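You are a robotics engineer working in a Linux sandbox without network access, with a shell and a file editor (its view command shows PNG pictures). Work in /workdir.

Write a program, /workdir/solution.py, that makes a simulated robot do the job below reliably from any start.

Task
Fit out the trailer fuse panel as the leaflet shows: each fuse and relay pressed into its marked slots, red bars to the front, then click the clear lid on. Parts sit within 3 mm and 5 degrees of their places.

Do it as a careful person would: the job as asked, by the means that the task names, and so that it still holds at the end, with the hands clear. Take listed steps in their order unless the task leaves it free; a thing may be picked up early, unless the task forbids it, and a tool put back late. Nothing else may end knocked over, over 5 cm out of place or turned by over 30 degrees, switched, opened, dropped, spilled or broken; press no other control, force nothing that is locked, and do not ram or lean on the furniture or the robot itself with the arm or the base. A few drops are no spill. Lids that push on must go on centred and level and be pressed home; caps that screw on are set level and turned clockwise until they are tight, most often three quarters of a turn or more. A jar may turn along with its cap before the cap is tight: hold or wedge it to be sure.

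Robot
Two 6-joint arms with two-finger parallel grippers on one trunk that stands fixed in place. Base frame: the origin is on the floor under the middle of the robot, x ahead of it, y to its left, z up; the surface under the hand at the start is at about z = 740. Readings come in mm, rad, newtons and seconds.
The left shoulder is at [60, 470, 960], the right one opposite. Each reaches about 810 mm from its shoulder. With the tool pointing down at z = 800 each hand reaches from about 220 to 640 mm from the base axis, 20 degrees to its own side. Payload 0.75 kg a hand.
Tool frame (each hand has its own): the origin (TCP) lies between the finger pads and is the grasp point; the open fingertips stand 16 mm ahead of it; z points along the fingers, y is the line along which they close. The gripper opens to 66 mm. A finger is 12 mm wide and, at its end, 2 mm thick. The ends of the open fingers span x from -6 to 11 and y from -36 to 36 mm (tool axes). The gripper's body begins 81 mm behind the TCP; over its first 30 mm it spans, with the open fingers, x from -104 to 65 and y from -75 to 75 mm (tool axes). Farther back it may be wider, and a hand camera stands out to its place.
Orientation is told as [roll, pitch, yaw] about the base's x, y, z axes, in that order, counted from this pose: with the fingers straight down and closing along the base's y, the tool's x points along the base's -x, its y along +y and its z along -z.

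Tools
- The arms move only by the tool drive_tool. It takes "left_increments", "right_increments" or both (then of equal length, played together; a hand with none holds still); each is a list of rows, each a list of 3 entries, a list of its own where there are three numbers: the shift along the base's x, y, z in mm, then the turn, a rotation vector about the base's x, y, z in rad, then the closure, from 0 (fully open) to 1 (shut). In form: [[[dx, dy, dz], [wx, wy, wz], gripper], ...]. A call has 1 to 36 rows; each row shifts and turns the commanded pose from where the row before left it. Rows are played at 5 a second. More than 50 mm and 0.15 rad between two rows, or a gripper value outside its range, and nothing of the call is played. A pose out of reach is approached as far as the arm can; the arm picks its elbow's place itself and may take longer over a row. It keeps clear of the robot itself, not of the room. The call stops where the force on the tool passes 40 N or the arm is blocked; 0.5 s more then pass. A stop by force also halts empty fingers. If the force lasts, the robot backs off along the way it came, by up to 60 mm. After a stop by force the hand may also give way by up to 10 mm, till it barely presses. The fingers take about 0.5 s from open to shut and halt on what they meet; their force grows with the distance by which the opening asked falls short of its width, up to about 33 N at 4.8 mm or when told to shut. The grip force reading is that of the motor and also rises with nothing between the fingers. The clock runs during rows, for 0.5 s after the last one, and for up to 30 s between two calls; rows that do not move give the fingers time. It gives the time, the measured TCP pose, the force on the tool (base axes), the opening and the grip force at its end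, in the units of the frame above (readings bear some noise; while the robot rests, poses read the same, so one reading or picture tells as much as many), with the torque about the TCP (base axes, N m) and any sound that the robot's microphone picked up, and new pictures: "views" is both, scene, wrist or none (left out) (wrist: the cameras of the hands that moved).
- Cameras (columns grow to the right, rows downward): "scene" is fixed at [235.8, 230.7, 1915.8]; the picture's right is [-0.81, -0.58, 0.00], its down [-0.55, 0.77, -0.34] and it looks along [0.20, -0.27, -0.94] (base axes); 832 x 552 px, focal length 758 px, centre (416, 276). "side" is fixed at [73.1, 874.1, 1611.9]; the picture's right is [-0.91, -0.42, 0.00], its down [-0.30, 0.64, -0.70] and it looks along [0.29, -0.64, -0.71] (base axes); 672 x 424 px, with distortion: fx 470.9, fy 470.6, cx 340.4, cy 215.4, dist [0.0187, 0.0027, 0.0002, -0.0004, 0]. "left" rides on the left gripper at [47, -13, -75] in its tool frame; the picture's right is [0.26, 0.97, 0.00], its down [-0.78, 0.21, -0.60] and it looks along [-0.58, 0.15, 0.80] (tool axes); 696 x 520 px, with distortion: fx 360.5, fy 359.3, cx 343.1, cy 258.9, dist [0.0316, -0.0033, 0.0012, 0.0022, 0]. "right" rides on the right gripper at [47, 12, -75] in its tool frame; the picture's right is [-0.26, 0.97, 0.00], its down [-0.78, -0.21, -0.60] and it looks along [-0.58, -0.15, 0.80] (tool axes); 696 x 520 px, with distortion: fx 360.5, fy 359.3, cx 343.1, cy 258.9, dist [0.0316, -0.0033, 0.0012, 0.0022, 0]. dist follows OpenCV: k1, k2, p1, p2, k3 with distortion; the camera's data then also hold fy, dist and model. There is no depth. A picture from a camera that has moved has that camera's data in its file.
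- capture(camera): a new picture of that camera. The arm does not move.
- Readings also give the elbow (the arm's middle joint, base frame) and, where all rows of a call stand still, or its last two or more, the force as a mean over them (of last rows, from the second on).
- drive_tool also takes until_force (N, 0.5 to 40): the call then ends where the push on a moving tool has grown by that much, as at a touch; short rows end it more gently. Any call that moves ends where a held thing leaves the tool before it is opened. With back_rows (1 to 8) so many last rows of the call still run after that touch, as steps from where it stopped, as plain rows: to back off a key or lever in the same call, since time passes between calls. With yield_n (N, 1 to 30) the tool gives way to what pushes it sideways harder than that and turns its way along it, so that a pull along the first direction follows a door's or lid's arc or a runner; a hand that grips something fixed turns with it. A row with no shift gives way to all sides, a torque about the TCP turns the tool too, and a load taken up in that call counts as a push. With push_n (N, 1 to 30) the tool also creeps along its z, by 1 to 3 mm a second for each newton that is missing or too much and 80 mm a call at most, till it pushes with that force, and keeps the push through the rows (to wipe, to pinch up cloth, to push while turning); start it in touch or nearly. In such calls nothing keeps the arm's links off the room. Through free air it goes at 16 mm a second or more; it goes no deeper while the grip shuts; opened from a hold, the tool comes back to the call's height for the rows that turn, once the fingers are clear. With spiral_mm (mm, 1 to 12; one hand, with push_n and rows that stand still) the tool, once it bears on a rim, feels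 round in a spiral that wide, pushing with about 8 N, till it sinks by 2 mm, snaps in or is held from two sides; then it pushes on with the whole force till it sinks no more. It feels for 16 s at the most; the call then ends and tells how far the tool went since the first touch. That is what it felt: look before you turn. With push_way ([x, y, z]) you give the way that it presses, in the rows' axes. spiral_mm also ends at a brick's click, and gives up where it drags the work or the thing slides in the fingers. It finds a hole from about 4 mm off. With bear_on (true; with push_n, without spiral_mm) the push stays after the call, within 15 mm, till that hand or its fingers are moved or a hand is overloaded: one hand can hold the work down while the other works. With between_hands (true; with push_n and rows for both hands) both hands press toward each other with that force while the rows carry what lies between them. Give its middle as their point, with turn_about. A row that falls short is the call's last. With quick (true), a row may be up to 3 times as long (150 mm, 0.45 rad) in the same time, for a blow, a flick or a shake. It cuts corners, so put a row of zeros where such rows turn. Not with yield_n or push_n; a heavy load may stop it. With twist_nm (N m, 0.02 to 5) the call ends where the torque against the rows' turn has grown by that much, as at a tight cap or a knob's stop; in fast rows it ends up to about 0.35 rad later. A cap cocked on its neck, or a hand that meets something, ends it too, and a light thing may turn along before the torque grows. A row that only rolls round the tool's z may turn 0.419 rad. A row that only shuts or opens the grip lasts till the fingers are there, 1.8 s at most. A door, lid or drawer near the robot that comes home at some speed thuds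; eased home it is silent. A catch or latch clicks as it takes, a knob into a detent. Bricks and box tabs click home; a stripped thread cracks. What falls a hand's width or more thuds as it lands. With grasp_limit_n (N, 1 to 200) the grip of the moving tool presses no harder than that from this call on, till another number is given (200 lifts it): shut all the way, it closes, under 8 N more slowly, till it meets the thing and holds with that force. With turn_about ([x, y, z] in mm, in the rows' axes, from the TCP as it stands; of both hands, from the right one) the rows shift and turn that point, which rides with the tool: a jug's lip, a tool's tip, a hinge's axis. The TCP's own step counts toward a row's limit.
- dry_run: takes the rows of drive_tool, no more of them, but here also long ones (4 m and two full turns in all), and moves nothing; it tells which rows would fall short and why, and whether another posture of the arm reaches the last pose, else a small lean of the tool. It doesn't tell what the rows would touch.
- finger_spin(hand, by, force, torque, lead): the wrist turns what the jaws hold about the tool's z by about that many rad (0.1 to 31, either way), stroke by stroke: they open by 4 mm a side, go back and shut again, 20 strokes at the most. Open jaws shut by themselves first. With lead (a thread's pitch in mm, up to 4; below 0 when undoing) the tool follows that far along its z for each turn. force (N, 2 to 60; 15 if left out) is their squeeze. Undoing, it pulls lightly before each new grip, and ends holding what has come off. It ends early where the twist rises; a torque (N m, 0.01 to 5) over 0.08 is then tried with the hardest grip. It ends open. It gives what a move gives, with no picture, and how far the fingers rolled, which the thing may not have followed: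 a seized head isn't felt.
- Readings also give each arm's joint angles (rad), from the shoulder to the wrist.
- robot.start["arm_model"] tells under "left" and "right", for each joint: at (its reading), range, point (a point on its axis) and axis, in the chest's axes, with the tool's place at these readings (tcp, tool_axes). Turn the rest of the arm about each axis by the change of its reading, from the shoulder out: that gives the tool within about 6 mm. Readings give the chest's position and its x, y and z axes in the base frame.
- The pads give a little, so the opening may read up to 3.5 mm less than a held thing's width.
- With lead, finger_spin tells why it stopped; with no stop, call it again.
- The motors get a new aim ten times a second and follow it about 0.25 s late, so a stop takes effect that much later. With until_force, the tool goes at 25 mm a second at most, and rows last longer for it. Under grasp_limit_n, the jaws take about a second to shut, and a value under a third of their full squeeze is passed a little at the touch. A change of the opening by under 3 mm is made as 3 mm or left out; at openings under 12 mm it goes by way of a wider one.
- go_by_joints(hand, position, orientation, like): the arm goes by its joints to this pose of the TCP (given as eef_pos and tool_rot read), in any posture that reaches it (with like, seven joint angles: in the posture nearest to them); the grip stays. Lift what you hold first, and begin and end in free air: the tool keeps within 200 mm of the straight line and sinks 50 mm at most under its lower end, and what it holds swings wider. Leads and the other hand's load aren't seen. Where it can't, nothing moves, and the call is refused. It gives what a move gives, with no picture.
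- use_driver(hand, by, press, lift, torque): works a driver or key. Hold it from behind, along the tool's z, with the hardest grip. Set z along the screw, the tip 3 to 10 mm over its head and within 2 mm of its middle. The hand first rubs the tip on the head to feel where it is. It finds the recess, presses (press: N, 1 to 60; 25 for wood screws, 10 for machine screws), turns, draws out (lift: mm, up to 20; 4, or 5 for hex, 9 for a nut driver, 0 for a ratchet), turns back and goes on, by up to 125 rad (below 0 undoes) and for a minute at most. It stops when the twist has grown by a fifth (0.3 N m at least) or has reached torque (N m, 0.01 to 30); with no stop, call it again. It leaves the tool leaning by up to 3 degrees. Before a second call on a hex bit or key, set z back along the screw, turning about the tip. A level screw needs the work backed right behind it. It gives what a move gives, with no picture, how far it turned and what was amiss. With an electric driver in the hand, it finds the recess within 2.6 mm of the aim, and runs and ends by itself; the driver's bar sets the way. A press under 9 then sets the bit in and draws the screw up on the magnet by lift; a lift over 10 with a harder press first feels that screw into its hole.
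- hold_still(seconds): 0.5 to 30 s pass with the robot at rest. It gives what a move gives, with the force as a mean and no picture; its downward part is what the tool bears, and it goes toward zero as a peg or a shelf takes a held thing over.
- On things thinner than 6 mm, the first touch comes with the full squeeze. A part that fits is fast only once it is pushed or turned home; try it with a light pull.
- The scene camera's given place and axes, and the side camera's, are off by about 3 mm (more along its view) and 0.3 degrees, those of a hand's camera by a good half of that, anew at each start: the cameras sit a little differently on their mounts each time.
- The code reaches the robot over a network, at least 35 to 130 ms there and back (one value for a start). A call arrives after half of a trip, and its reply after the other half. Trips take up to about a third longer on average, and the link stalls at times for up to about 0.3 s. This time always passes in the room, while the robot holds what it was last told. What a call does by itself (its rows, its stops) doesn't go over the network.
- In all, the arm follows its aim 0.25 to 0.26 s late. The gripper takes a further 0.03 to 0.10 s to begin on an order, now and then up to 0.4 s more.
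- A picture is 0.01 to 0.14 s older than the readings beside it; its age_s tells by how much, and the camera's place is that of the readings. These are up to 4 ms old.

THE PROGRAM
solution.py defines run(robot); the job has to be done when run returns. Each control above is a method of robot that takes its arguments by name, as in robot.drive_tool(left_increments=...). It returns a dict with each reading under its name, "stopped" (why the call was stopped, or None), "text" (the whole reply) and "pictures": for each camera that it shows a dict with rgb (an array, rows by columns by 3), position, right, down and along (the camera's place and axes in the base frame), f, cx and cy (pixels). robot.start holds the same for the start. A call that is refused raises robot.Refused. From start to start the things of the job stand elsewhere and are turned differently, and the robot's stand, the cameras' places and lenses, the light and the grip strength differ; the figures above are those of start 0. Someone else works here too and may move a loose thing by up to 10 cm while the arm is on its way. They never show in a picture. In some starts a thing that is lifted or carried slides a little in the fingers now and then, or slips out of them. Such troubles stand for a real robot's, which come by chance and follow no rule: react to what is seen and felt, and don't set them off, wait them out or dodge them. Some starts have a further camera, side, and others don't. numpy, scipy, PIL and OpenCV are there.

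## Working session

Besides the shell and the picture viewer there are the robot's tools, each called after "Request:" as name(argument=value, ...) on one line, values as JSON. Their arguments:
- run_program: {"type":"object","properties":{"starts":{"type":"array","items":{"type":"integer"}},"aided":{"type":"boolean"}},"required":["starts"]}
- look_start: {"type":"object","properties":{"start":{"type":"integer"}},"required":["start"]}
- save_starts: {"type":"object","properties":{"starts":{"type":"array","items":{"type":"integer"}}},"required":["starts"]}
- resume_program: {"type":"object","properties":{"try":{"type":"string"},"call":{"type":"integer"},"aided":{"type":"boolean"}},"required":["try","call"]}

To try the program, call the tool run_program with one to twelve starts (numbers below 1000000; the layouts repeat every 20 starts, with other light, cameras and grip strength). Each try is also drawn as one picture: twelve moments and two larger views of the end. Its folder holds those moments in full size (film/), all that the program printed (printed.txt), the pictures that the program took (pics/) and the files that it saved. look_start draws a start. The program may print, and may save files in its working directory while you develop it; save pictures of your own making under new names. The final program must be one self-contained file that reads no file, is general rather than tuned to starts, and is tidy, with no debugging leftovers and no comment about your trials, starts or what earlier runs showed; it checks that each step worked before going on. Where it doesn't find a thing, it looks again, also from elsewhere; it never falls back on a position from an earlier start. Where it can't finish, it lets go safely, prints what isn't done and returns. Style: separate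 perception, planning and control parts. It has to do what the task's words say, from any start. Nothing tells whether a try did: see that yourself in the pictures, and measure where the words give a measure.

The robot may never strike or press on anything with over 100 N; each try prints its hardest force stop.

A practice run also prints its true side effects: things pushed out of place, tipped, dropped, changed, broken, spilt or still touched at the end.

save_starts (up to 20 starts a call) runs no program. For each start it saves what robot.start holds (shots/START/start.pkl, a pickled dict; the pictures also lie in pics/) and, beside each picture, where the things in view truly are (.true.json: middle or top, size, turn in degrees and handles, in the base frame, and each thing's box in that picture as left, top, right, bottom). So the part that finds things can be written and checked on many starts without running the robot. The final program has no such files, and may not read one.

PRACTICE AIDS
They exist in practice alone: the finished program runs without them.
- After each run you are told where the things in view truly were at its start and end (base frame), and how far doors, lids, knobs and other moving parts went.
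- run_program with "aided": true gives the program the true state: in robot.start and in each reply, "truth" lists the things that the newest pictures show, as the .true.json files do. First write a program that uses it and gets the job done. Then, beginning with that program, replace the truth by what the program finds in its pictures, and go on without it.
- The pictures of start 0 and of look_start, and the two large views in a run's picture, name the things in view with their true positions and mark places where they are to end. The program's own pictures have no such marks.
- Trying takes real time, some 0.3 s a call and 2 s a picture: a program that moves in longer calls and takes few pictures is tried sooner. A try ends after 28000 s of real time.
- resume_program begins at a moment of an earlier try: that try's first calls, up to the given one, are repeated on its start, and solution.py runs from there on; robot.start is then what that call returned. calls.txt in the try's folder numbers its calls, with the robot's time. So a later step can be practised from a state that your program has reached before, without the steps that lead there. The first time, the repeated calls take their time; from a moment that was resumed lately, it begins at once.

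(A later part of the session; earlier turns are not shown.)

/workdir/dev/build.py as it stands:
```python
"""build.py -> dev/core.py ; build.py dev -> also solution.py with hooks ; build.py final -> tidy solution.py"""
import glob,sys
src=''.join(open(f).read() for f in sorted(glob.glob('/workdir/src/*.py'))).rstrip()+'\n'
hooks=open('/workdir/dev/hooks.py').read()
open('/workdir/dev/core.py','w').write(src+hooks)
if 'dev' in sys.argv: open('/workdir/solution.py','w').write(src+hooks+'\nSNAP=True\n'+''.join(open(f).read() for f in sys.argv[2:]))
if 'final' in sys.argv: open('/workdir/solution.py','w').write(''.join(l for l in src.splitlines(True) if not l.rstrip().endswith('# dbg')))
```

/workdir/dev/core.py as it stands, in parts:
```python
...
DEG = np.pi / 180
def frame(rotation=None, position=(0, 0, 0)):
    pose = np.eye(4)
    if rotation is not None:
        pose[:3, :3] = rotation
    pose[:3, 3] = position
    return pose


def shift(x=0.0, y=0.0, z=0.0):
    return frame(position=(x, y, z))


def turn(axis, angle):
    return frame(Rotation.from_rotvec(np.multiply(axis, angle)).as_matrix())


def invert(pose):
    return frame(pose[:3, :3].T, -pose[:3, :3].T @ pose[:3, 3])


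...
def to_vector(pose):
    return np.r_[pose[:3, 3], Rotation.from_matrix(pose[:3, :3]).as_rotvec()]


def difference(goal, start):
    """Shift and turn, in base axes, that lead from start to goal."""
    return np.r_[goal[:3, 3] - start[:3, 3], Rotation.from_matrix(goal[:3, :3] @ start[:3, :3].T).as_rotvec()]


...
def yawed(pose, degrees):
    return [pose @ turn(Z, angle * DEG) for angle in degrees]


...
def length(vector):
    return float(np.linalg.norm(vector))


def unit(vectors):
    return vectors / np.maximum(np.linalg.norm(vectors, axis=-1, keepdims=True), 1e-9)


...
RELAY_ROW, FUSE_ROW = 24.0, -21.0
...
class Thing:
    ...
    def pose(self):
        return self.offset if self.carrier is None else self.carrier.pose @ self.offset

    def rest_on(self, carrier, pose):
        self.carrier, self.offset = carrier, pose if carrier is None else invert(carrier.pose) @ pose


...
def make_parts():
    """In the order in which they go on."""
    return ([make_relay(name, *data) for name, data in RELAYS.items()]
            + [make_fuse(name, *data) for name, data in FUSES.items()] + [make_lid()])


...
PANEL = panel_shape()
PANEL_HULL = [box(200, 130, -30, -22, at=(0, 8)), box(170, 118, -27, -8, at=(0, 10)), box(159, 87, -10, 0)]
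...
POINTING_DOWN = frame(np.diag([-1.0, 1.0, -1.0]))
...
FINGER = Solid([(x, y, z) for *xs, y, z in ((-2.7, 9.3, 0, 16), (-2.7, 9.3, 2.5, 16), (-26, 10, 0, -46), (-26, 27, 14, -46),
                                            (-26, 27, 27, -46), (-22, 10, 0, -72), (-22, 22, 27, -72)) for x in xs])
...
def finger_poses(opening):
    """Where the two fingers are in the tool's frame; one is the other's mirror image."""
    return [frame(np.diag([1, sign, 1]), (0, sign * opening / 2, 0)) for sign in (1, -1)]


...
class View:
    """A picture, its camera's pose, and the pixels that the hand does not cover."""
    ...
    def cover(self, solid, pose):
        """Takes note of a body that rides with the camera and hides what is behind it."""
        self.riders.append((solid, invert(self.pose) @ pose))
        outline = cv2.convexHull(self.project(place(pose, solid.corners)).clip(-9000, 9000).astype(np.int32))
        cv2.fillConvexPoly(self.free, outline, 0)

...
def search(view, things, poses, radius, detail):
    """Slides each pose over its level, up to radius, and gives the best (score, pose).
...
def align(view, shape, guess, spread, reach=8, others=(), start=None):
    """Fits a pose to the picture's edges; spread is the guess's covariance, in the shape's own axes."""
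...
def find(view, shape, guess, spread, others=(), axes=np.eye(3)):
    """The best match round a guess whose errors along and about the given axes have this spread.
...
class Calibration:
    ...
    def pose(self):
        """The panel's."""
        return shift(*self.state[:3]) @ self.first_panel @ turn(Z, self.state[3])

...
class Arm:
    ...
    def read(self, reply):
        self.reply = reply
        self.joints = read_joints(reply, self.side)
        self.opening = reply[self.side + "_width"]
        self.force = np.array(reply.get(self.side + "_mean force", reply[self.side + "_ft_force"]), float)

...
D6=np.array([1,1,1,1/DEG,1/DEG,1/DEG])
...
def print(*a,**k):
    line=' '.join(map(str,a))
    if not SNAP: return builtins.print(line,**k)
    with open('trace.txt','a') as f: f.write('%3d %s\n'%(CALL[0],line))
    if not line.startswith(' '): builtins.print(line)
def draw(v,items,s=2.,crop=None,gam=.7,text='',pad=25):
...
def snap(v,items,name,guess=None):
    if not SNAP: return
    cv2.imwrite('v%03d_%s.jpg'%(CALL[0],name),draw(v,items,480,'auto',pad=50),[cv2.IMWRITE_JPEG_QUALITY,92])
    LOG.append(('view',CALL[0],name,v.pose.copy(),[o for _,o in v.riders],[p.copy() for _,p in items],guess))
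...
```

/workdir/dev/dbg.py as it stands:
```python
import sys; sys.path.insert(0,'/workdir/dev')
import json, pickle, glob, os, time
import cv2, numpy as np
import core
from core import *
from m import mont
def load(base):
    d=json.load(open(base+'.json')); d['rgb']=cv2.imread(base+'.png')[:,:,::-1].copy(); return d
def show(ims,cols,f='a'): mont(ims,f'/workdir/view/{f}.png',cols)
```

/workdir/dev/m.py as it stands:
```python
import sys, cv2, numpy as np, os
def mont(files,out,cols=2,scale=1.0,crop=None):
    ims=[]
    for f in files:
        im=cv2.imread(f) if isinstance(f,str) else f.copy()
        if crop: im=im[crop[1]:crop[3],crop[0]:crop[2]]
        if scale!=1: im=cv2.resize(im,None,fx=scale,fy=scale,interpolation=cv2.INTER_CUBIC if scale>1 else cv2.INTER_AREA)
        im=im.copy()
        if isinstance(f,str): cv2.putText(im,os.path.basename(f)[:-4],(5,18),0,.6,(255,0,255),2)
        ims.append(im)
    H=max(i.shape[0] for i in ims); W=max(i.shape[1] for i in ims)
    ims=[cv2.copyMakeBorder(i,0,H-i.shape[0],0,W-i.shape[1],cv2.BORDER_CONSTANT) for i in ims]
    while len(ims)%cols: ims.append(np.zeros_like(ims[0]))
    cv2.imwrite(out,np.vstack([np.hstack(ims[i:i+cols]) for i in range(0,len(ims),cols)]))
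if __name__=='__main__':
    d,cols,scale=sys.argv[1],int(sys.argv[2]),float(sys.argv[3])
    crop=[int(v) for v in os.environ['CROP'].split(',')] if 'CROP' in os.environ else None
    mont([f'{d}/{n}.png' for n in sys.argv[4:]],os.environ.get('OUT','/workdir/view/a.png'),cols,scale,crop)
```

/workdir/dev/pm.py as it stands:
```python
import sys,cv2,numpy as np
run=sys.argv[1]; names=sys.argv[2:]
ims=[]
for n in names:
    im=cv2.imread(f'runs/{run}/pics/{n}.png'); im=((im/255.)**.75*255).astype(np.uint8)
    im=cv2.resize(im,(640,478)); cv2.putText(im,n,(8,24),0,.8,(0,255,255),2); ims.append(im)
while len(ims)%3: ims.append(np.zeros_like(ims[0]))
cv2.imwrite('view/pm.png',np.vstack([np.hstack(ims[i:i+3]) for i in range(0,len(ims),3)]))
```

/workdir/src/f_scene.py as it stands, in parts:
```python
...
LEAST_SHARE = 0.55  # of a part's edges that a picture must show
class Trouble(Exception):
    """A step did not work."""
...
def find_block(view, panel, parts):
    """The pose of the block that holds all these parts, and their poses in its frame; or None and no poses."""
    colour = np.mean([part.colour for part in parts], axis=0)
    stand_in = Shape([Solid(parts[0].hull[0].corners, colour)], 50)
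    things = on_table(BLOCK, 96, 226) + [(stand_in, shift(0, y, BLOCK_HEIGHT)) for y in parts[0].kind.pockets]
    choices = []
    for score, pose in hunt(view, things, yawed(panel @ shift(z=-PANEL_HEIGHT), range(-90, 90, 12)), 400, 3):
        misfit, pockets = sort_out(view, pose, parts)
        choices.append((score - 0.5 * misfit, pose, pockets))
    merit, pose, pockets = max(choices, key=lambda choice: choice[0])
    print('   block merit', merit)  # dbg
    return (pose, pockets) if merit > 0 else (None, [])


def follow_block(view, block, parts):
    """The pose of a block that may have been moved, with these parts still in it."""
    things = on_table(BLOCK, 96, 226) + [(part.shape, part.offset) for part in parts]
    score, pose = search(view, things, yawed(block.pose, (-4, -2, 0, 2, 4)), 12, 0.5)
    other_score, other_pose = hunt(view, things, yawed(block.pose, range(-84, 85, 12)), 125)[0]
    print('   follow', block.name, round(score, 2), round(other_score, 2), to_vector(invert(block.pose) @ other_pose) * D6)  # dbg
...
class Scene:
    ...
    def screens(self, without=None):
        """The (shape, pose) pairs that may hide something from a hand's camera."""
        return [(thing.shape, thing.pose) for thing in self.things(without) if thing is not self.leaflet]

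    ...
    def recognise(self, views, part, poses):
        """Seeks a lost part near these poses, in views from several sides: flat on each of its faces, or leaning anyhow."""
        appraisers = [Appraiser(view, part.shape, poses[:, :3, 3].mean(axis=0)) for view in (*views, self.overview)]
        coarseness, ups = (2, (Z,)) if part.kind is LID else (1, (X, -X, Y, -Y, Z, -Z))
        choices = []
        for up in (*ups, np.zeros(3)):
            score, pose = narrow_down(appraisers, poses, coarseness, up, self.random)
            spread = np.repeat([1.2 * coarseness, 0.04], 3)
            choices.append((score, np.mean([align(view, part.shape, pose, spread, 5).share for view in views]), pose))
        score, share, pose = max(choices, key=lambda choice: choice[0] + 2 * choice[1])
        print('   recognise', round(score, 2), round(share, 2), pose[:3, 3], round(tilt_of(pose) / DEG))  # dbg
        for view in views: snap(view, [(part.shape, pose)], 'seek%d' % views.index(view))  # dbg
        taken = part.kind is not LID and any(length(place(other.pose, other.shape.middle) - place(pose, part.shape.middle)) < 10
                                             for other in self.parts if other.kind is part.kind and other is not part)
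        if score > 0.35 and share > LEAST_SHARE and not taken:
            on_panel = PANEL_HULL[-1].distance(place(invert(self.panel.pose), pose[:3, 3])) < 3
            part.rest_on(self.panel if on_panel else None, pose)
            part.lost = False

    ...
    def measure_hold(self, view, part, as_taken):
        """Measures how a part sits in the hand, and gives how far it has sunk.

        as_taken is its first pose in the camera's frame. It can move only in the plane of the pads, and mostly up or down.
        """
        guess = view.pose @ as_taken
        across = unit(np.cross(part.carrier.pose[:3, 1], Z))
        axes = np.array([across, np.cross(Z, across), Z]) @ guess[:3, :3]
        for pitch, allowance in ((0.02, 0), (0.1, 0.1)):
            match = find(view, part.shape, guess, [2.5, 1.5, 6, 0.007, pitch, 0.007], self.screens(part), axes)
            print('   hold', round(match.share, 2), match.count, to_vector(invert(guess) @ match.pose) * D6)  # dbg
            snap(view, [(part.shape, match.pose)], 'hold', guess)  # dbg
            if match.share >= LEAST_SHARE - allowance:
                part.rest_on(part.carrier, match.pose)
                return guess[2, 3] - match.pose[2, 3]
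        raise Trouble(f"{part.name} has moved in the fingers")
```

```bash
cd /workdir; cat > dev/t90.py <<'E'
from dbg import *
R='/workdir/runs/042_start117/pics/'
part=make_parts()[3]
panel=shift(500,-80,770)@turn(Z,-90*DEG)
mount=frame(Rotation.from_matrix(np.array([[-0.26,0.97,0],[-0.78,-0.21,-0.6],[-0.58,-0.15,0.8]]).T).as_matrix(),(47,12,-75))
def view(n,opening):
    v=View(load(R+n))
    tool=v.pose@invert(mount)
    for f in finger_poses(opening): v.cover(FINGER,tool@f)
    return v,tool
v,tool=view('185_right',42)
s,p=search(v,[(PANEL,np.eye(4))],yawed(panel,range(-9,10,3)),30,0.7)
m=align(v,PANEL,p,[6,6,6,.06,.06,.06],14); m=align(v,PANEL,m.pose,[6,6,6,.06,.06,.06],8)
print(s,m.share,m.count)
seat=m.pose@shift(-57,FUSE_ROW,5)
f=find(v,part.shape,seat,[2,2,3,.05,.05,.05])
print('185',f.share,f.count,to_vector(invert(m.pose)@f.pose)*D6)
print('tool in part',to_vector(invert(f.pose)@tool@POINTING_DOWN)*D6)
ims=[draw(v,[(part.shape,f.pose)],480,'auto',pad=50,text='185')]
taken=invert(v.pose)@f.pose
for n in ('188','191','194','196','198'):
    v,tool=view(n+'_right',29.2+3)
    guess=v.pose@taken
    across=unit(np.cross(tool[:3,1],Z)); axes=np.array([across,np.cross(Z,across),Z])@guess[:3,:3]
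    for sp in ([2.5,1.5,6,.007,.02,.007],[2.5,1.5,6,.007,.1,.007],[3,3,6,.05,.2,.05]):
        g=find(v,part.shape,guess,sp,(),axes)
        print(n,round(g.share,2),g.count,to_vector(invert(guess)@g.pose)*D6)
    ims.append(draw(v,[(part.shape,g.pose)],480,'auto',pad=50,text=n))
show(ims,3)
E
cd dev && python3 t90.py
```

```text
0.6636002063751221 0.579136690647482 161
185 0.7342995169082126 152 [-56.8 -22.    0.2  -0.2  -0.4  -0.4]
tool in part [ -1.5   5.5  22.9  16.3 -16.   89.3]
188 0.43 89 [-0.3 -0.3 -6.1  0.5 -0.3  0. ]
188 0.5 112 [-1.   0.2 -4.6  7.5  0.  -0. ]
188 0.83 162 [-1.6  2.3 -1.9 19.8 -0.6  6.4]
191 0.38 79 [-0.6 -2.1 -5.9 -0.  -0.1  0. ]
191 0.45 103 [-1.   3.3  4.2 10.2  0.1  0.1]
191 0.75 153 [-1.3  3.2 -3.3 19.4  0.1  6.5]
194 0.38 79 [-1.   2.5 -3.4 -0.7  0.  -0. ]
194 0.42 97 [-0.9  0.2 -4.7  4.4  0.2 -0.2]
194 0.74 150 [-1.3  3.2 -3.2 19.7  0.   6.4]
196 0.4 82 [-0.1 -1.3 -6.6  0.4 -0.3  0.1]
196 0.4 82 [-0.1 -1.3 -6.6  0.5 -0.3  0.1]
196 0.81 162 [-1.4  2.9 -3.1 19.   0.3  6.5]
198 0.37 78 [-0.8  0.3 11.9 -0.1 -0.3  0.1]
198 0.4 86 [-0.5  1.9 -4.9 14.4 -0.  -0.1]
198 0.8 162 [-1.4  3.  -3.  19.4  0.2  6.4]
```

View /workdir/view/a.png

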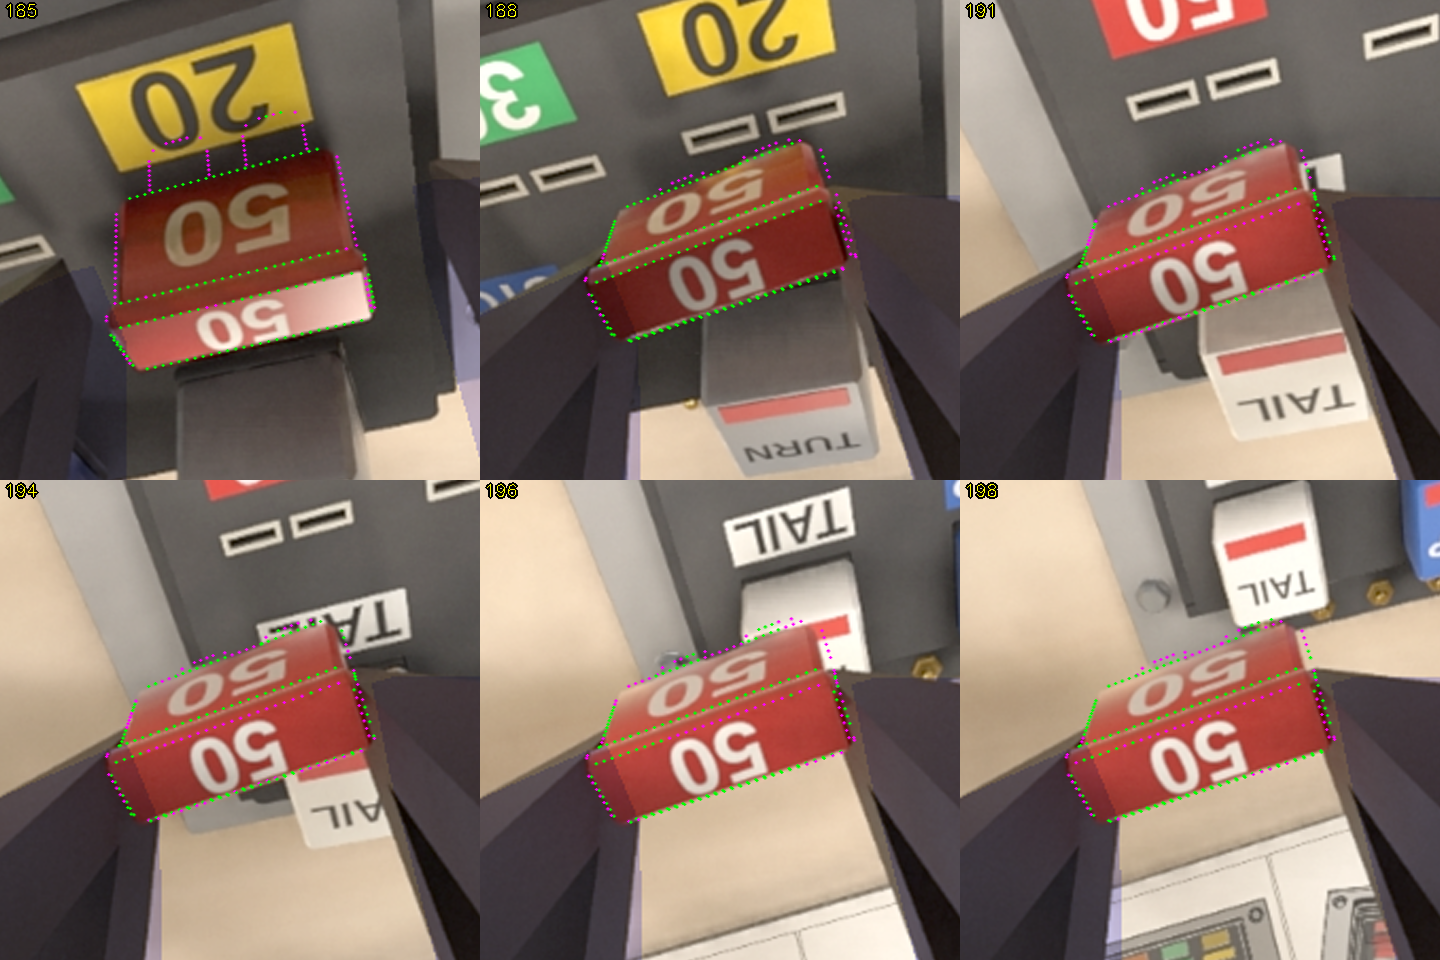

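```bash
cd /workdir; ls runs/042_start120/pics | grep -v json | tr '\n' ' '; echo; grep -v "drive_tool$" runs/042_start120/calls.txt | tr '\n' ';'; echo; grep -c . runs/042_start120/calls.txt; grep -n "==\|push\|heard\|pull" runs/043_start120/trace.txt | cut -c1-130
```

```text
000_left.png 000_right.png 000_scene.png 000_side.png 004_scene.png 007_left.png 009_left.png 012_left.png 014_left.png 018_right.png 021_right.png 024_right.png 026_right.png 029_scene.png 036_right.png 043_right.png 046_right.png 050_right.png 052_right.png 055_right.png 059_right.png 071_right.png 074_scene.png 081_right.png 084_right.png 088_right.png 091_right.png 094_right.png 097_right.png 109_right.png 111_scene.png 117_right.png 122_right.png 125_right.png 129_right.png 131_right.png 138_right.png 140_scene.png 145_left.png 149_left.png 152_left.png 155_left.png 158_left.png 160_left.png 163_left.png 174_left.png 176_scene.png 181_left.png 185_left.png 187_left.png 190_left.png 193_left.png 195_left.png 198_left.png 200_left.png 207_left.png 209_scene.png 214_right.png 218_right.png 222_right.png 225_right.png 227_right.png 230_right.png 236_right.png 240_right.png 245_right.png 254_right.png 256_scene.png 261_left.png 264_left.png 267_left.png 271_left.png 273_left.png 275_left.png 281_left.png 283_scene.png 288_right.png 291_right.png 298_scene.png 303_right.png 308_right.png 311_right.png 315_right.png 317_right.png 320_right.png 325_right.png 330_right.png 341_right.png 343_scene.png 348_left.png 352_left.png 355_left.png 358_left.png 360_left.png 363_left.png 372_left.png 374_scene.png 379_left.png 382_left.png 385_left.png 388_left.png 390_left.png 392_left.png 402_left.png 404_scene.png 409_right.png 412_right.png 415_right.png 418_right.png 420_right.png 422_right.png 424_right.png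 428_right.png 431_right.png 434_right.png 437_right.png 446_right.png 
3 8.7 s capture;22 74.0 s capture;57 157.3 s capture;88 229.6 s capture;113 305.8 s capture;146 374.9 s capture;177 438.2 s capture;221 524.7 s capture;247 577.8 s capture;261 610.5 s capture;304 696.3 s capture;334 758.2 s capture;363 815.5 s capture;
405
15: 22   == the TAIL relay right [ -0.   -1.4  23.4  23.5 -23.5  87.8]
33: 42    push 1 0 [-0.5  0.2 -6.9  0.1  0.6  0.4] [-2.7 -0.2  9.6]
34: 43    push 3 0 [-0.6  0.1 -4.8  0.2  0.4  0.5] [-7.9 -5.4 12.1]
35: 44    push 6 0 [-0.7 -0.2 -4.5  0.1  0.7  0.3] [-5.2 -3.1 16. ]
36: 45    push 10 0 [-0.5 -0.1 -3.5  0.1  0.7  0.1] [-4.3 -2.6 18. ]
37: 46    push 14 0 [-0.5 -0.  -3.   0.   0.8  0.4] [-6.4 -5.  22.1]
38: 47    !! drive_tool None ['heard: snap']
39: 47    push 18 0 [-0.9 -0.2  0.9  0.1  0.7  0.3] [-0.3  0.6 24.2]
46: 53   == the STOP relay right [ -0.   -2.8  23.1  31.3 -31.3  86. ]
64: 73    push 1 0 [-0.9  0.  -7.2 -0.3  0.5  0.3] [-5.  -2.9  7.2]
65: 74    push 3 0 [-0.6  0.  -6.5 -0.2  0.5  0.2] [-5.2 -2.5  9.4]
66: 75    push 6 0 [-0.5 -0.  -4.5 -0.2  0.8  0.1] [-2.1 -0.5 11.7]
67: 76    push 10 0 [-0.7  0.  -3.8 -0.1  0.8  0. ] [-4.  -2.8 15.7]
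68: 77    push 14 0 [-1.   0.  -3.3 -0.1  0.8  0. ] [-2.1  0.6 19.8]
69: 78    !! drive_tool None ['heard: snap']
70: 78    push 18 0 [-0.7  0.1  1.   0.   0.6 -0.3] [-2.9 -2.5 19.9]
77: 84   == the TURN relay right [ -0.   -0.1  23.5 -15.7 -15.7 -89. ]
95:109   == the TURN relay left [ -0.   -3.5  22.8  35.2 -35.2  84.9]
116:131    push 1 0 [-0.2 -0.  -6.9 -0.1  0.3 -0.2] [-7.8  7.6  8.4]
117:132    push 3 0 [-0.3  0.1 -5.9 -0.1  0.4 -0.1] [-3.6  3.8  9.3]
118:133    push 6 0 [-0.3  0.1 -4.6 -0.3  0.6  0.2] [-4.8  4.2 13.5]
119:134    push 10 0 [-0.4  0.2 -4.1 -0.3  0.7  0.2] [-5.5  4.  17.9]
120:135    push 14 0 [-0.5  0.3 -3.1 -0.2  0.6  0. ] [-4.3  4.1 20.9]
121:136    !! drive_tool None ['heard: snap']
122:136    push 18 0 [-0.5  0.2  0.4 -0.2  0.6  0. ] [-5.4  5.5 21.4]
129:142   == the 50 A fuse left [ -3.5   0.   20.8   0.  -45.    0. ]
150:164    push 1 0 [ 0.4 -0.2 -3.7 -0.9 -0.1  0.3] [ 0.4 -0.4  1.5]
151:165    push 2 0 [ 0.5 -0.7  0.2 -0.9 -0.   0. ] [ 1.3 -0.9  2.1]
158:171   == the 50 A fuse right [  2.1  -0.   21.3  54.1  -0.  171.7]
176:191    push 1 0 [-0.2 -0.4 -7.5 -0.4 -0.  -0.1] [-0.4 -0.3  4.3]
177:192    push 3 0 [-0.4 -0.  -4.3 -0.4 -0.2 -0. ] [-2.9 -1.2  6.9]
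178:193    push 6 0 [-0.6 -0.1 -3.3 -0.5 -0.1 -0.1] [ 0.5 -0.3 10.3]
179:194    push 10 0 [-0.6 -0.3 -2.1 -0.4 -0.3 -0.1] [-2.4 -2.3 14. ]
180:195    !! drive_tool None ['heard: snap']
181:195    push 14 0 [-0.5  0.1  1.7 -0.5 -0.3  0.1] [-1.1 -0.6 15.5]
188:201   == the 40 A fuse left [ -0.   -2.1  25.3  27.4 -27.4  86.9]
205:220    push 1 0 [ 0.  -0.8 -5.6  0.2 -0.  -0.1] [1.  0.5 2. ]
206:221    push 2 0 [ 0.2 -0.7 -1.9  0.3 -0.1 -0. ] [1.1 1.5 2.5]
207:222    push 3 0 [-0.  -0.6  0.4  0.1 -0.1  0.1] [-1.3  2.6  5.6]
214:228   == the 40 A fuse right [  3.5  -0.   24.8  68.9  -0.  166.3]
232:248    push 1 0 [-0.4 -0.7 -8.2 -0.8  0.   0.4] [-3.6 -1.7  5.5]
233:249    push 3 0 [-0.4 -0.8 -5.7 -0.8  0.   0.5] [-0.9 -0.8  6.2]
234:250    push 6 0 [-0.5 -0.9 -4.2 -0.9  0.   0.7] [-0.1 -0.9 11. ]
235:251    push 10 0 [-0.8 -1.1 -3.3 -1.1  0.   0.6] [-0.3 -0.5 14.2]
236:252    !! drive_tool None ['heard: snap']
237:252    push 14 0 [-0.7 -0.2  0.9 -0.8 -0.   0.7] [ 0.3  0.5 15.8]
244:258   == the 20 A fuse left [ -0.   -1.4  21.4  23.5 -23.5  87.8]
261:277    push 1 0 [-0.5  0.1 -7.9 -0.1  0.4  0.1] [-1.6  1.4  5.2]
262:278    push 3 0 [-0.4  0.4 -5.2 -0.1  0.4  0.2] [-3.5  3.9  6.9]
263:279    push 6 0 [-0.7  0.5 -4.  -0.3  0.5  0.2] [-4.3  5.3 11.8]
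264:280    push 10 0 [-0.7  0.5 -2.8 -0.4  0.4  0.2] [-0.4  0.3 15.4]
265:281    !! drive_tool None ['heard: snap']
266:281    push 14 0 [-0.7  0.4  0.9 -0.4  0.2 -0. ] [-1.1  1.1 16.5]
273:287   == the 30 A fuse left [ -3.5   0.   20.8   0.  -45.    0. ]
291:307    push 1 0 [-0.3  0.2 -9.1  0.3  0.3  0.1] [-4.   3.3  3.8]
292:308    push 3 0 [-0.1  0.4 -5.6  0.2  0.2  0.4] [-5.3  3.5  5.9]
293:309    push 6 0 [-0.4  1.  -4.7  0.5  0.2  0.1] [-3.1  2.6 10. ]
294:310    push 10 0 [-0.5  1.  -3.5  0.5  0.1  0.1] [-1.   1.  12.2]
295:311    !! drive_tool None ['heard: snap']
296:311    push 14 0 [-0.4  0.8  0.7  0.7  0.3  0.1] [ 2.6 -0.8 15.3]
303:317   == the lid right [  2.1  -0.   61.3  54.1  -0.  171.7]
331:344    push 1 0 [ 0.4  0.5 -1.9 -0.5 -0.2  0.1] [5.4 3.6 5.8]
332:345    push 3 0 [ 0.3  0.5 -1.8 -0.6 -0.2  0.2] [-0.5 -0.   6.8]
333:346    push 6 0 [ 0.3  0.6 -1.6 -0.6 -0.1  0.2] [0.3 0.  8.8]
334:347    push 10 0 [ 0.2  0.5 -1.4 -0.8 -0.2  0.1] [ 2.8  2.2 12.4]
335:348    push 14 0 [-0.   0.7 -1.2 -0.8 -0.2  0.1] [ 1.4  0.4 17.1]
336:349    !! drive_tool None ['heard: snap']
337:349    push 18 0 [-0.7  0.2 -0.2 -0.9 -0.2  0.1] [-2.6 -1.7 19.6]
```

View /workdir/runs/042_start120/film.png

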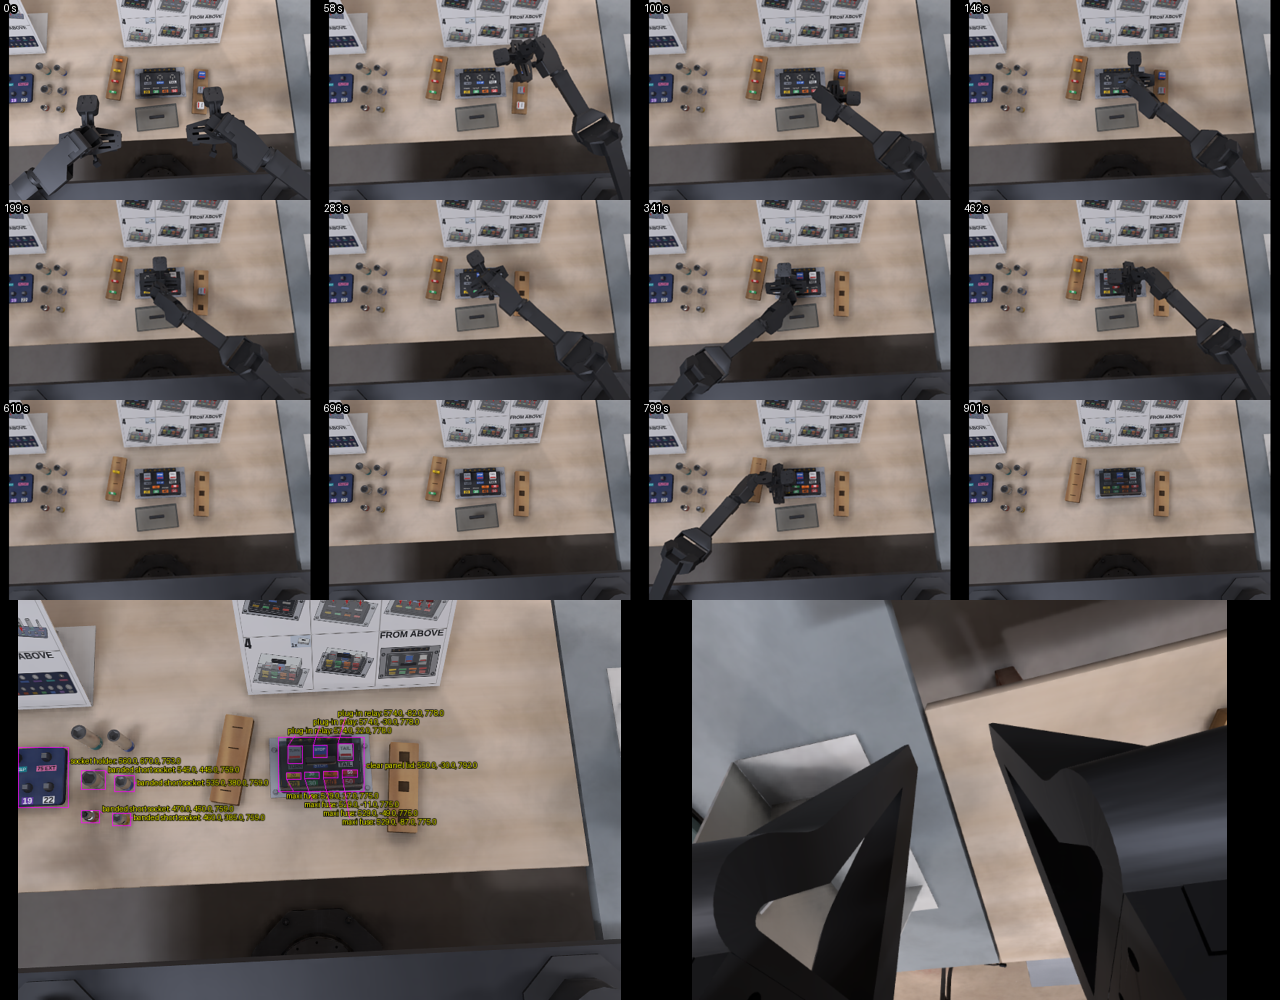

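```bash
cd /workdir; python3 dev/pm.py 042_start120 281_left 288_right 291_right 298_scene 303_right 308_right; sed -n 246,262p runs/042_start120/calls.txt | tr '\n' ';'; for n in 288 291 303 308; do cat runs/042_start120/pics/${n}_right.json | cut -c1-150; echo; done
```

```text
246 577.7 s drive_tool;247 577.8 s capture;248 581.5 s drive_tool;249 587.3 s drive_tool;250 589.5 s drive_tool;251 591.9 s drive_tool;252 592.8 s drive_tool;253 595.4 s drive_tool;254 597.8 s drive_tool;255 598.6 s drive_tool;256 600.0 s drive_tool;257 601.6 s drive_tool;258 603.0 s drive_tool;259 604.4 s drive_tool;260 610.4 s drive_tool;261 610.5 s capture;262 614.1 s drive_tool;{"position": [511.4, -102.7, 862.6], "right": [-0.958, 0.2665, 0.1064], "down": [0.1838, 0.2852, 0.9407], "along": [0.2203, 0.9206, -0.3222], "f": 360

{"position": [508.5, -88.5, 822.5], "right": [-0.9605, 0.2555, 0.1102], "down": [0.1836, 0.2844, 0.9409], "along": [0.2091, 0.924, -0.3201], "f": 360.

{"position": [507.9, -101.0, 863.4], "right": [-0.9585, 0.2604, 0.1158], "down": [0.1919, 0.2889, 0.9379], "along": [0.2107, 0.9212, -0.3269], "f": 36

{"position": [512.2, -91.3, 826.5], "right": [-0.959, 0.2575, 0.1192], "down": [0.1931, 0.2846, 0.939], "along": [0.2079, 0.9234, -0.3226], "f": 360.5
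```

View /workdir/view/pm.png

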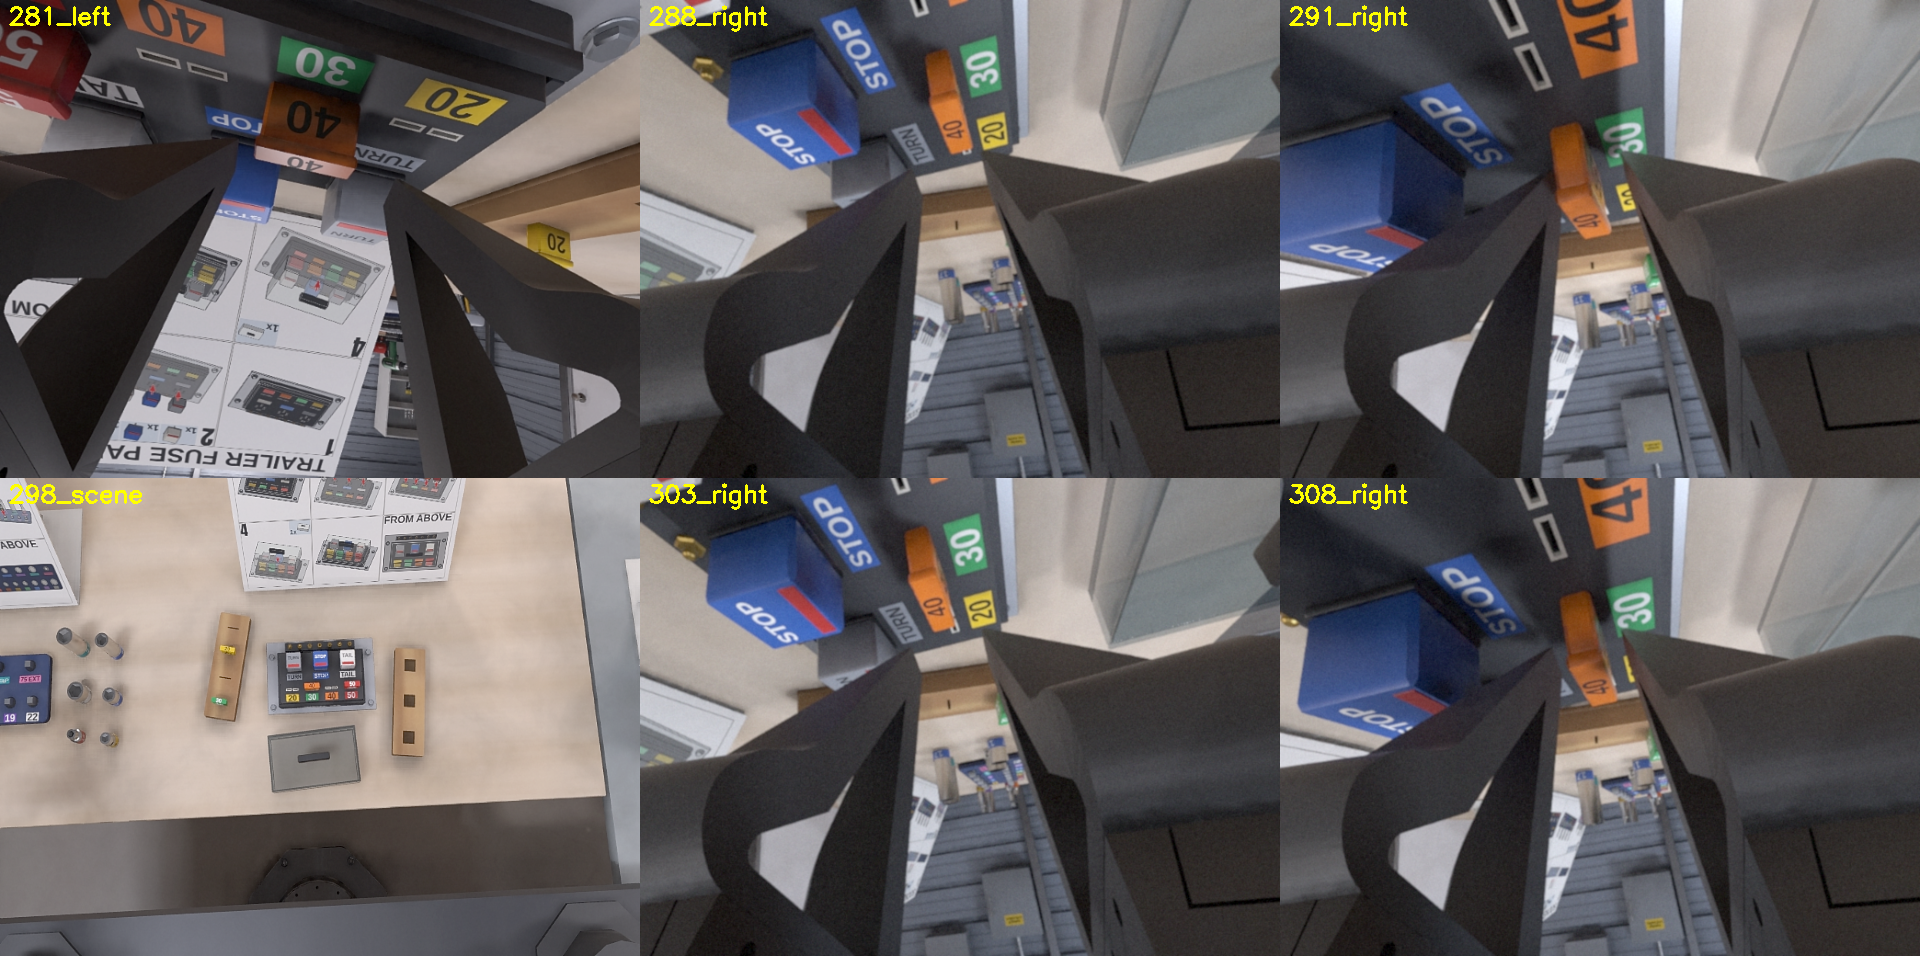

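```bash
cd /workdir; python3 - <<'E'
import glob,re,collections
for run in ('036','043','041'):
    sh=[]
    for f in glob.glob(f'runs/{run}_start*/trace.txt'):
        for l in open(f):
            m=re.match(r'\s*(\d+)\s+hold ([\d.]+) (\d+)',l)
            if m:
                sh.append(float(m[2]))
                if float(m[2])<.56 and run!='041': print(f,l.strip())
    import numpy as np
    print(run,len(sh),np.percentile(sh,[0,1,5,25,50]))
E
python3 dev/pm.py 042_start117 278_left 283_left 302_left 310_right 312_right 332_right
```

```text
036 449 [0.57  0.61  0.644 0.73  0.79 ]
043 95 [0.61   0.6194 0.647  0.755  0.81  ]
041 719 [0.2    0.3236 0.579  0.725  0.81  ]
```

View /workdir/view/pm.png

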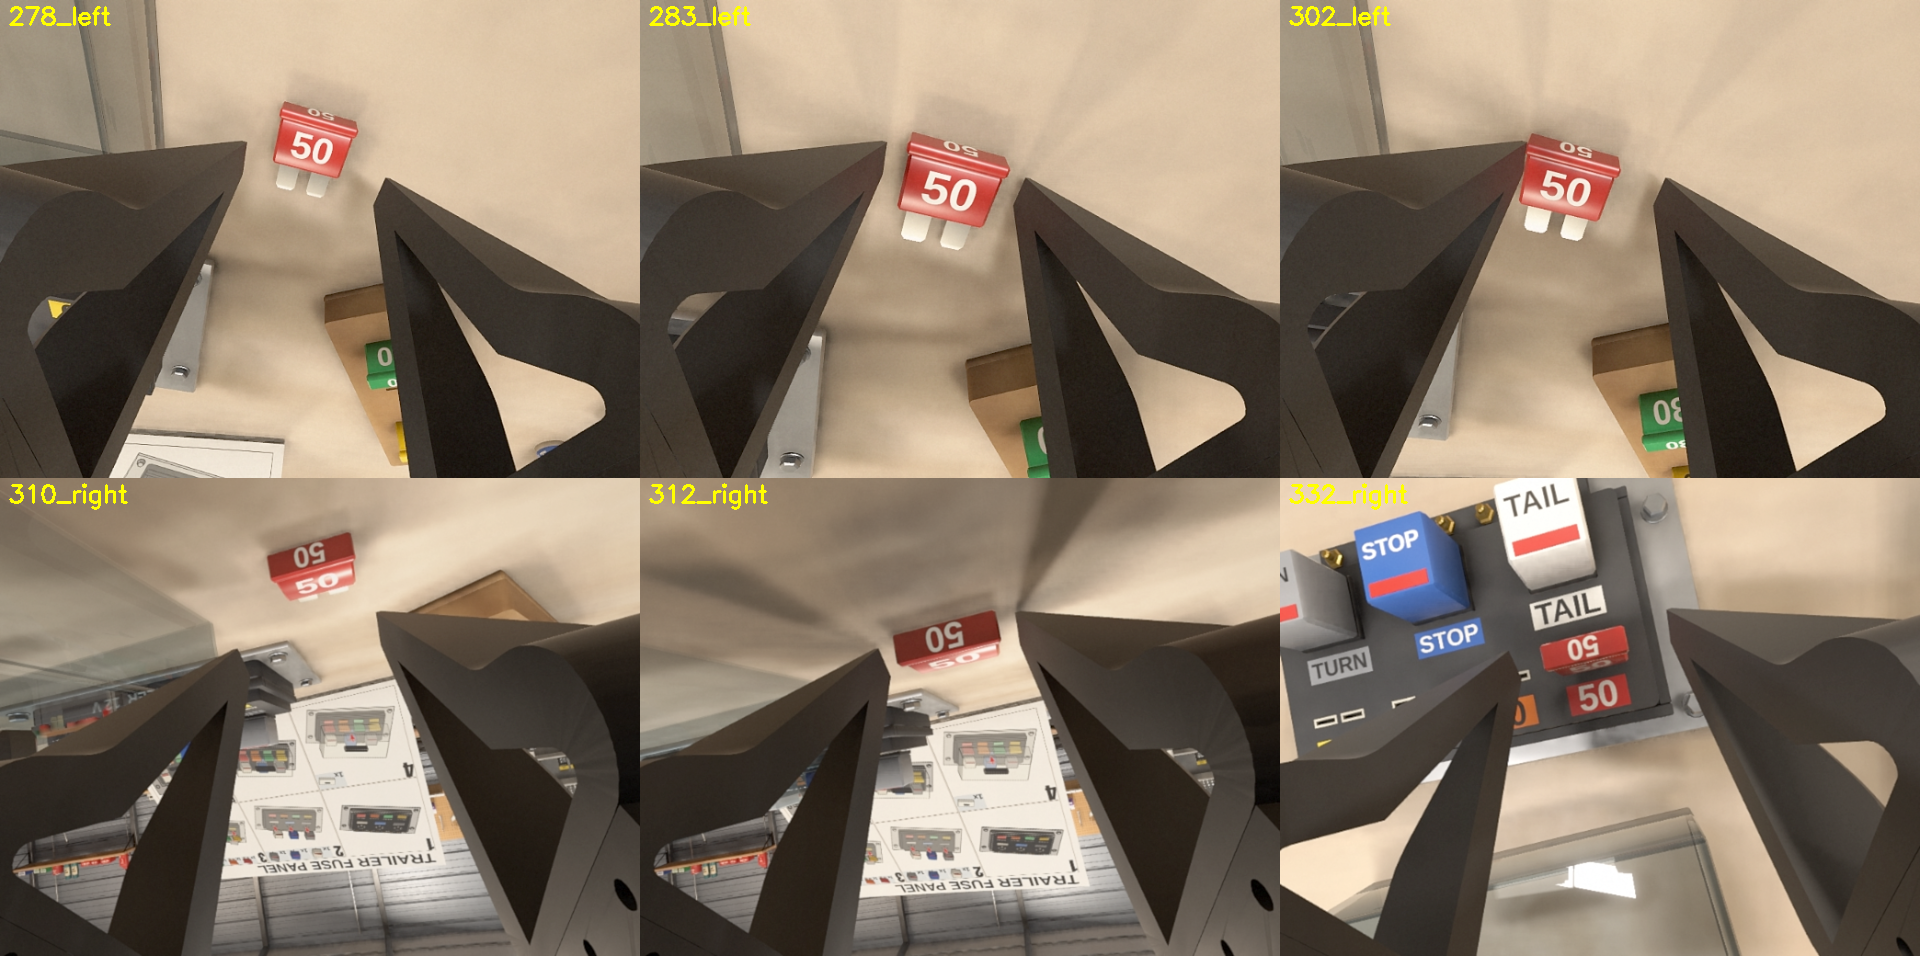

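```bash
cd /workdir; python3 - <<'E'
p='src/f_scene.py'; s=open(p).read()
old=s[s.index("        for pitch, allowance in ((0.02, 0), (0.1, 0.1)):"):s.index('        raise Trouble(f"{part.name} has moved in the fingers")')+len('        raise Trouble(f"{part.name} has moved in the fingers")\n')]
new='''        choices = []
        for pitch, sway, handicap in ((0.02, 0.007, 0), (0.1, 0.007, 0), (0.2, 0.05, 0.18)):
            match = find(view, part.shape, guess, [2.5, 1.5, 6, sway, pitch, sway], self.screens(part), axes)
            print('   hold', round(match.share, 2), match.count, to_vector(invert(guess) @ match.pose) * D6)  # dbg
            snap(view, [(part.shape, match.pose)], 'hold', guess)  # dbg
            choices.append((match.share - handicap, match.pose))
            if match.share >= LEAST_SHARE:
                break
        share, pose = max(choices, key=lambda choice: choice[0])
        if share < LEAST_SHARE - 0.1:
            raise Trouble(f"{part.name} has moved in the fingers")
        part.rest_on(part.carrier, pose)
        return guess[2, 3] - pose[2, 3]
'''
s=s.replace(old,new)
old='''            on_panel = PANEL_HULL[-1]'''
new='''            pose = min(yawed(pose, part.kind.ways_round), key=lambda way: length(difference(way, part.pose)[3:]))
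            on_panel = PANEL_HULL[-1]'''
assert s.count(old)==1
s=s.replace(old,new)
open(p,'w').write(s)
E
python3 dev/build.py dev; sed -n '/def measure_hold(self, view, part/,/^$/p' src/f_scene.py; cat dev/judge.py; grep -n "hold 0\.[0-5][0-4]\|hold 0\.[0-4]\|hold 0\.5 " runs/041_start*/trace.txt | cut -c1-140 | head -50
```

```text
    def measure_hold(self, view, part, as_taken):
        """Measures how a part sits in the hand, and gives how far it has sunk.

"""judge.py RUN: one line a start, from the last truth of an aided run's log"""
import sys,glob,pickle,re,numpy as np
for d in sorted(glob.glob('/workdir/runs/%s_*'%sys.argv[1]),key=lambda d:int(d.split('start')[-1])):
    L=open(d+'/trace.txt').read().split('\n')
    print(d.split('/')[-1],[l[:90] for l in L if 'Trying' in l or 'Stopped' in l or 'Not fitted' in l], 'moves',sum('==' in l for l in L),'pecks',sum('peck' in l for l in L),
      'min hold %.2f'%min([float(l.split()[2]) for l in L if ' hold ' in l] or [0]),'min locate %.2f'%min([float(l.split()[2]) for l in L if ' locate ' in l] or [0]),
      'scores',[round(float(l.split()[-1]),2) for l in L if 'score' in l or 'merit' in l],'no panel',sum('panel None' in l for l in L))
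runs/041_start10/trace.txt:82:106    hold 0.34 73 [ 2.3 -0.3 -9.4 -0.1  0.3 -0.1]
runs/041_start10/trace.txt:83:106    hold 0.44 97 [  0.2  -0.6 -15.9  -0.1  -9.8  -0.3]
runs/041_start10/trace.txt:85:108    hold 0.36 79 [ -1.6  -0.8 -15.5   0.1  -0.2  -0.1]
runs/041_start10/trace.txt:86:108    hold 0.46 102 [  0.3  -0.7 -15.7  -0.1  -9.2  -0.4]
runs/041_start10/trace.txt:89:111    hold 0.31 67 [ 3.9 -0.1 -7.  -0.3  0.1 -0.2]
runs/041_start10/trace.txt:90:111    hold 0.49 108 [  0.2  -0.6 -15.9  -0.1  -9.2  -0.3]
runs/041_start10/trace.txt:93:113    hold 0.34 74 [  1.8  -0.2 -10.2  -0.3   0.2  -0.2]
runs/041_start10/trace.txt:94:113    hold 0.42 94 [  0.3  -0.6 -16.   -0.2 -10.6  -0. ]
runs/041_start10/trace.txt:96:115    hold 0.31 68 [ 2.3 -0.2 -9.6 -0.2 -0.1 -0.1]
runs/041_start10/trace.txt:97:115    hold 0.42 93 [  0.   -0.5 -15.8  -0.1  -8.6  -0.3]
runs/041_start16/trace.txt:215:266    hold 0.5 99 [ -1.8   1.3 -23.1   0.1  -0.    0.3]
runs/041_start16/trace.txt:219:269    hold 0.49 96 [  1.1   1.  -20.3   0.1   0.1   0.4]
runs/041_start16/trace.txt:220:269    hold 0.43 73 [  0.8  -0.1 -14.8  -0.    0.    0.1]
runs/041_start16/trace.txt:222:271    hold 0.49 75 [ -1.9  -1.  -11.1   0.1  -0.4  -0. ]
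runs/041_start16/trace.txt:223:271    hold 0.52 80 [ -2.4  -0.9 -11.1   0.1  -5.3  -0.3]
runs/041_start16/trace.txt:226:274    hold 0.44 87 [ -0.7   0.9 -20.1   0.   -0.6   0.2]
runs/041_start16/trace.txt:227:274    hold 0.44 84 [  0.2   0.9 -20.3  -0.   -4.3   0.1]
runs/041_start16/trace.txt:229:276    hold 0.47 93 [  1.3   1.  -20.6   0.1  -0.5   0.5]
runs/041_start16/trace.txt:230:276    hold 0.44 73 [  1.9  -0.1 -14.7  -0.   -2.3   0.1]
runs/041_start18/trace.txt:94:124    hold 0.2 45 [-0.4 -1.8  1.4  0.1  0.4  0.1]
runs/041_start18/trace.txt:95:124    hold 0.28 68 [-2.6 -1.9  2.9 -0.  -3.7 -0.1]
runs/041_start18/trace.txt:97:126    hold 0.31 71 [-3.6 -2.1 12.1  0.1  0.4  0. ]
runs/041_start18/trace.txt:98:126    hold 0.2 47 [-0.6 -1.5  0.9  0.  -2.1  0. ]
runs/041_start18/trace.txt:100:128    hold 0.32 76 [-2.6 -1.2  9.3  0.   1.1 -0.3]
runs/041_start18/trace.txt:101:128    hold 0.24 57 [-0.8  0.5 -1.4 -0.1 -0.6  0. ]
runs/041_start18/trace.txt:410:517    hold 0.53 85 [ -0.8  -0.3 -13.4  -0.   -0.3   0.1]
runs/041_start18/trace.txt:419:523    hold 0.53 93 [ -0.7   0.3 -13.4  -0.   -0.4  -0.2]
runs/041_start19/trace.txt:72: 82    hold 0.52 122 [-0.7  0.1 -7.8  0.4  0.2  0.2]
runs/041_start19/trace.txt:77: 85    hold 0.51 119 [-0.3  0.1 -7.1  0.4  0.8  0.2]
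```

```bash
cd /workdir; sed -i 's/It can move only in the plane of the pads, and mostly up or down\./It moves mostly in the plane of the pads, and there up or down./' src/f_scene.py; python3 dev/build.py dev; awk 'length>128' src/*.py | grep -v dbg
```

```text
(no output)
```

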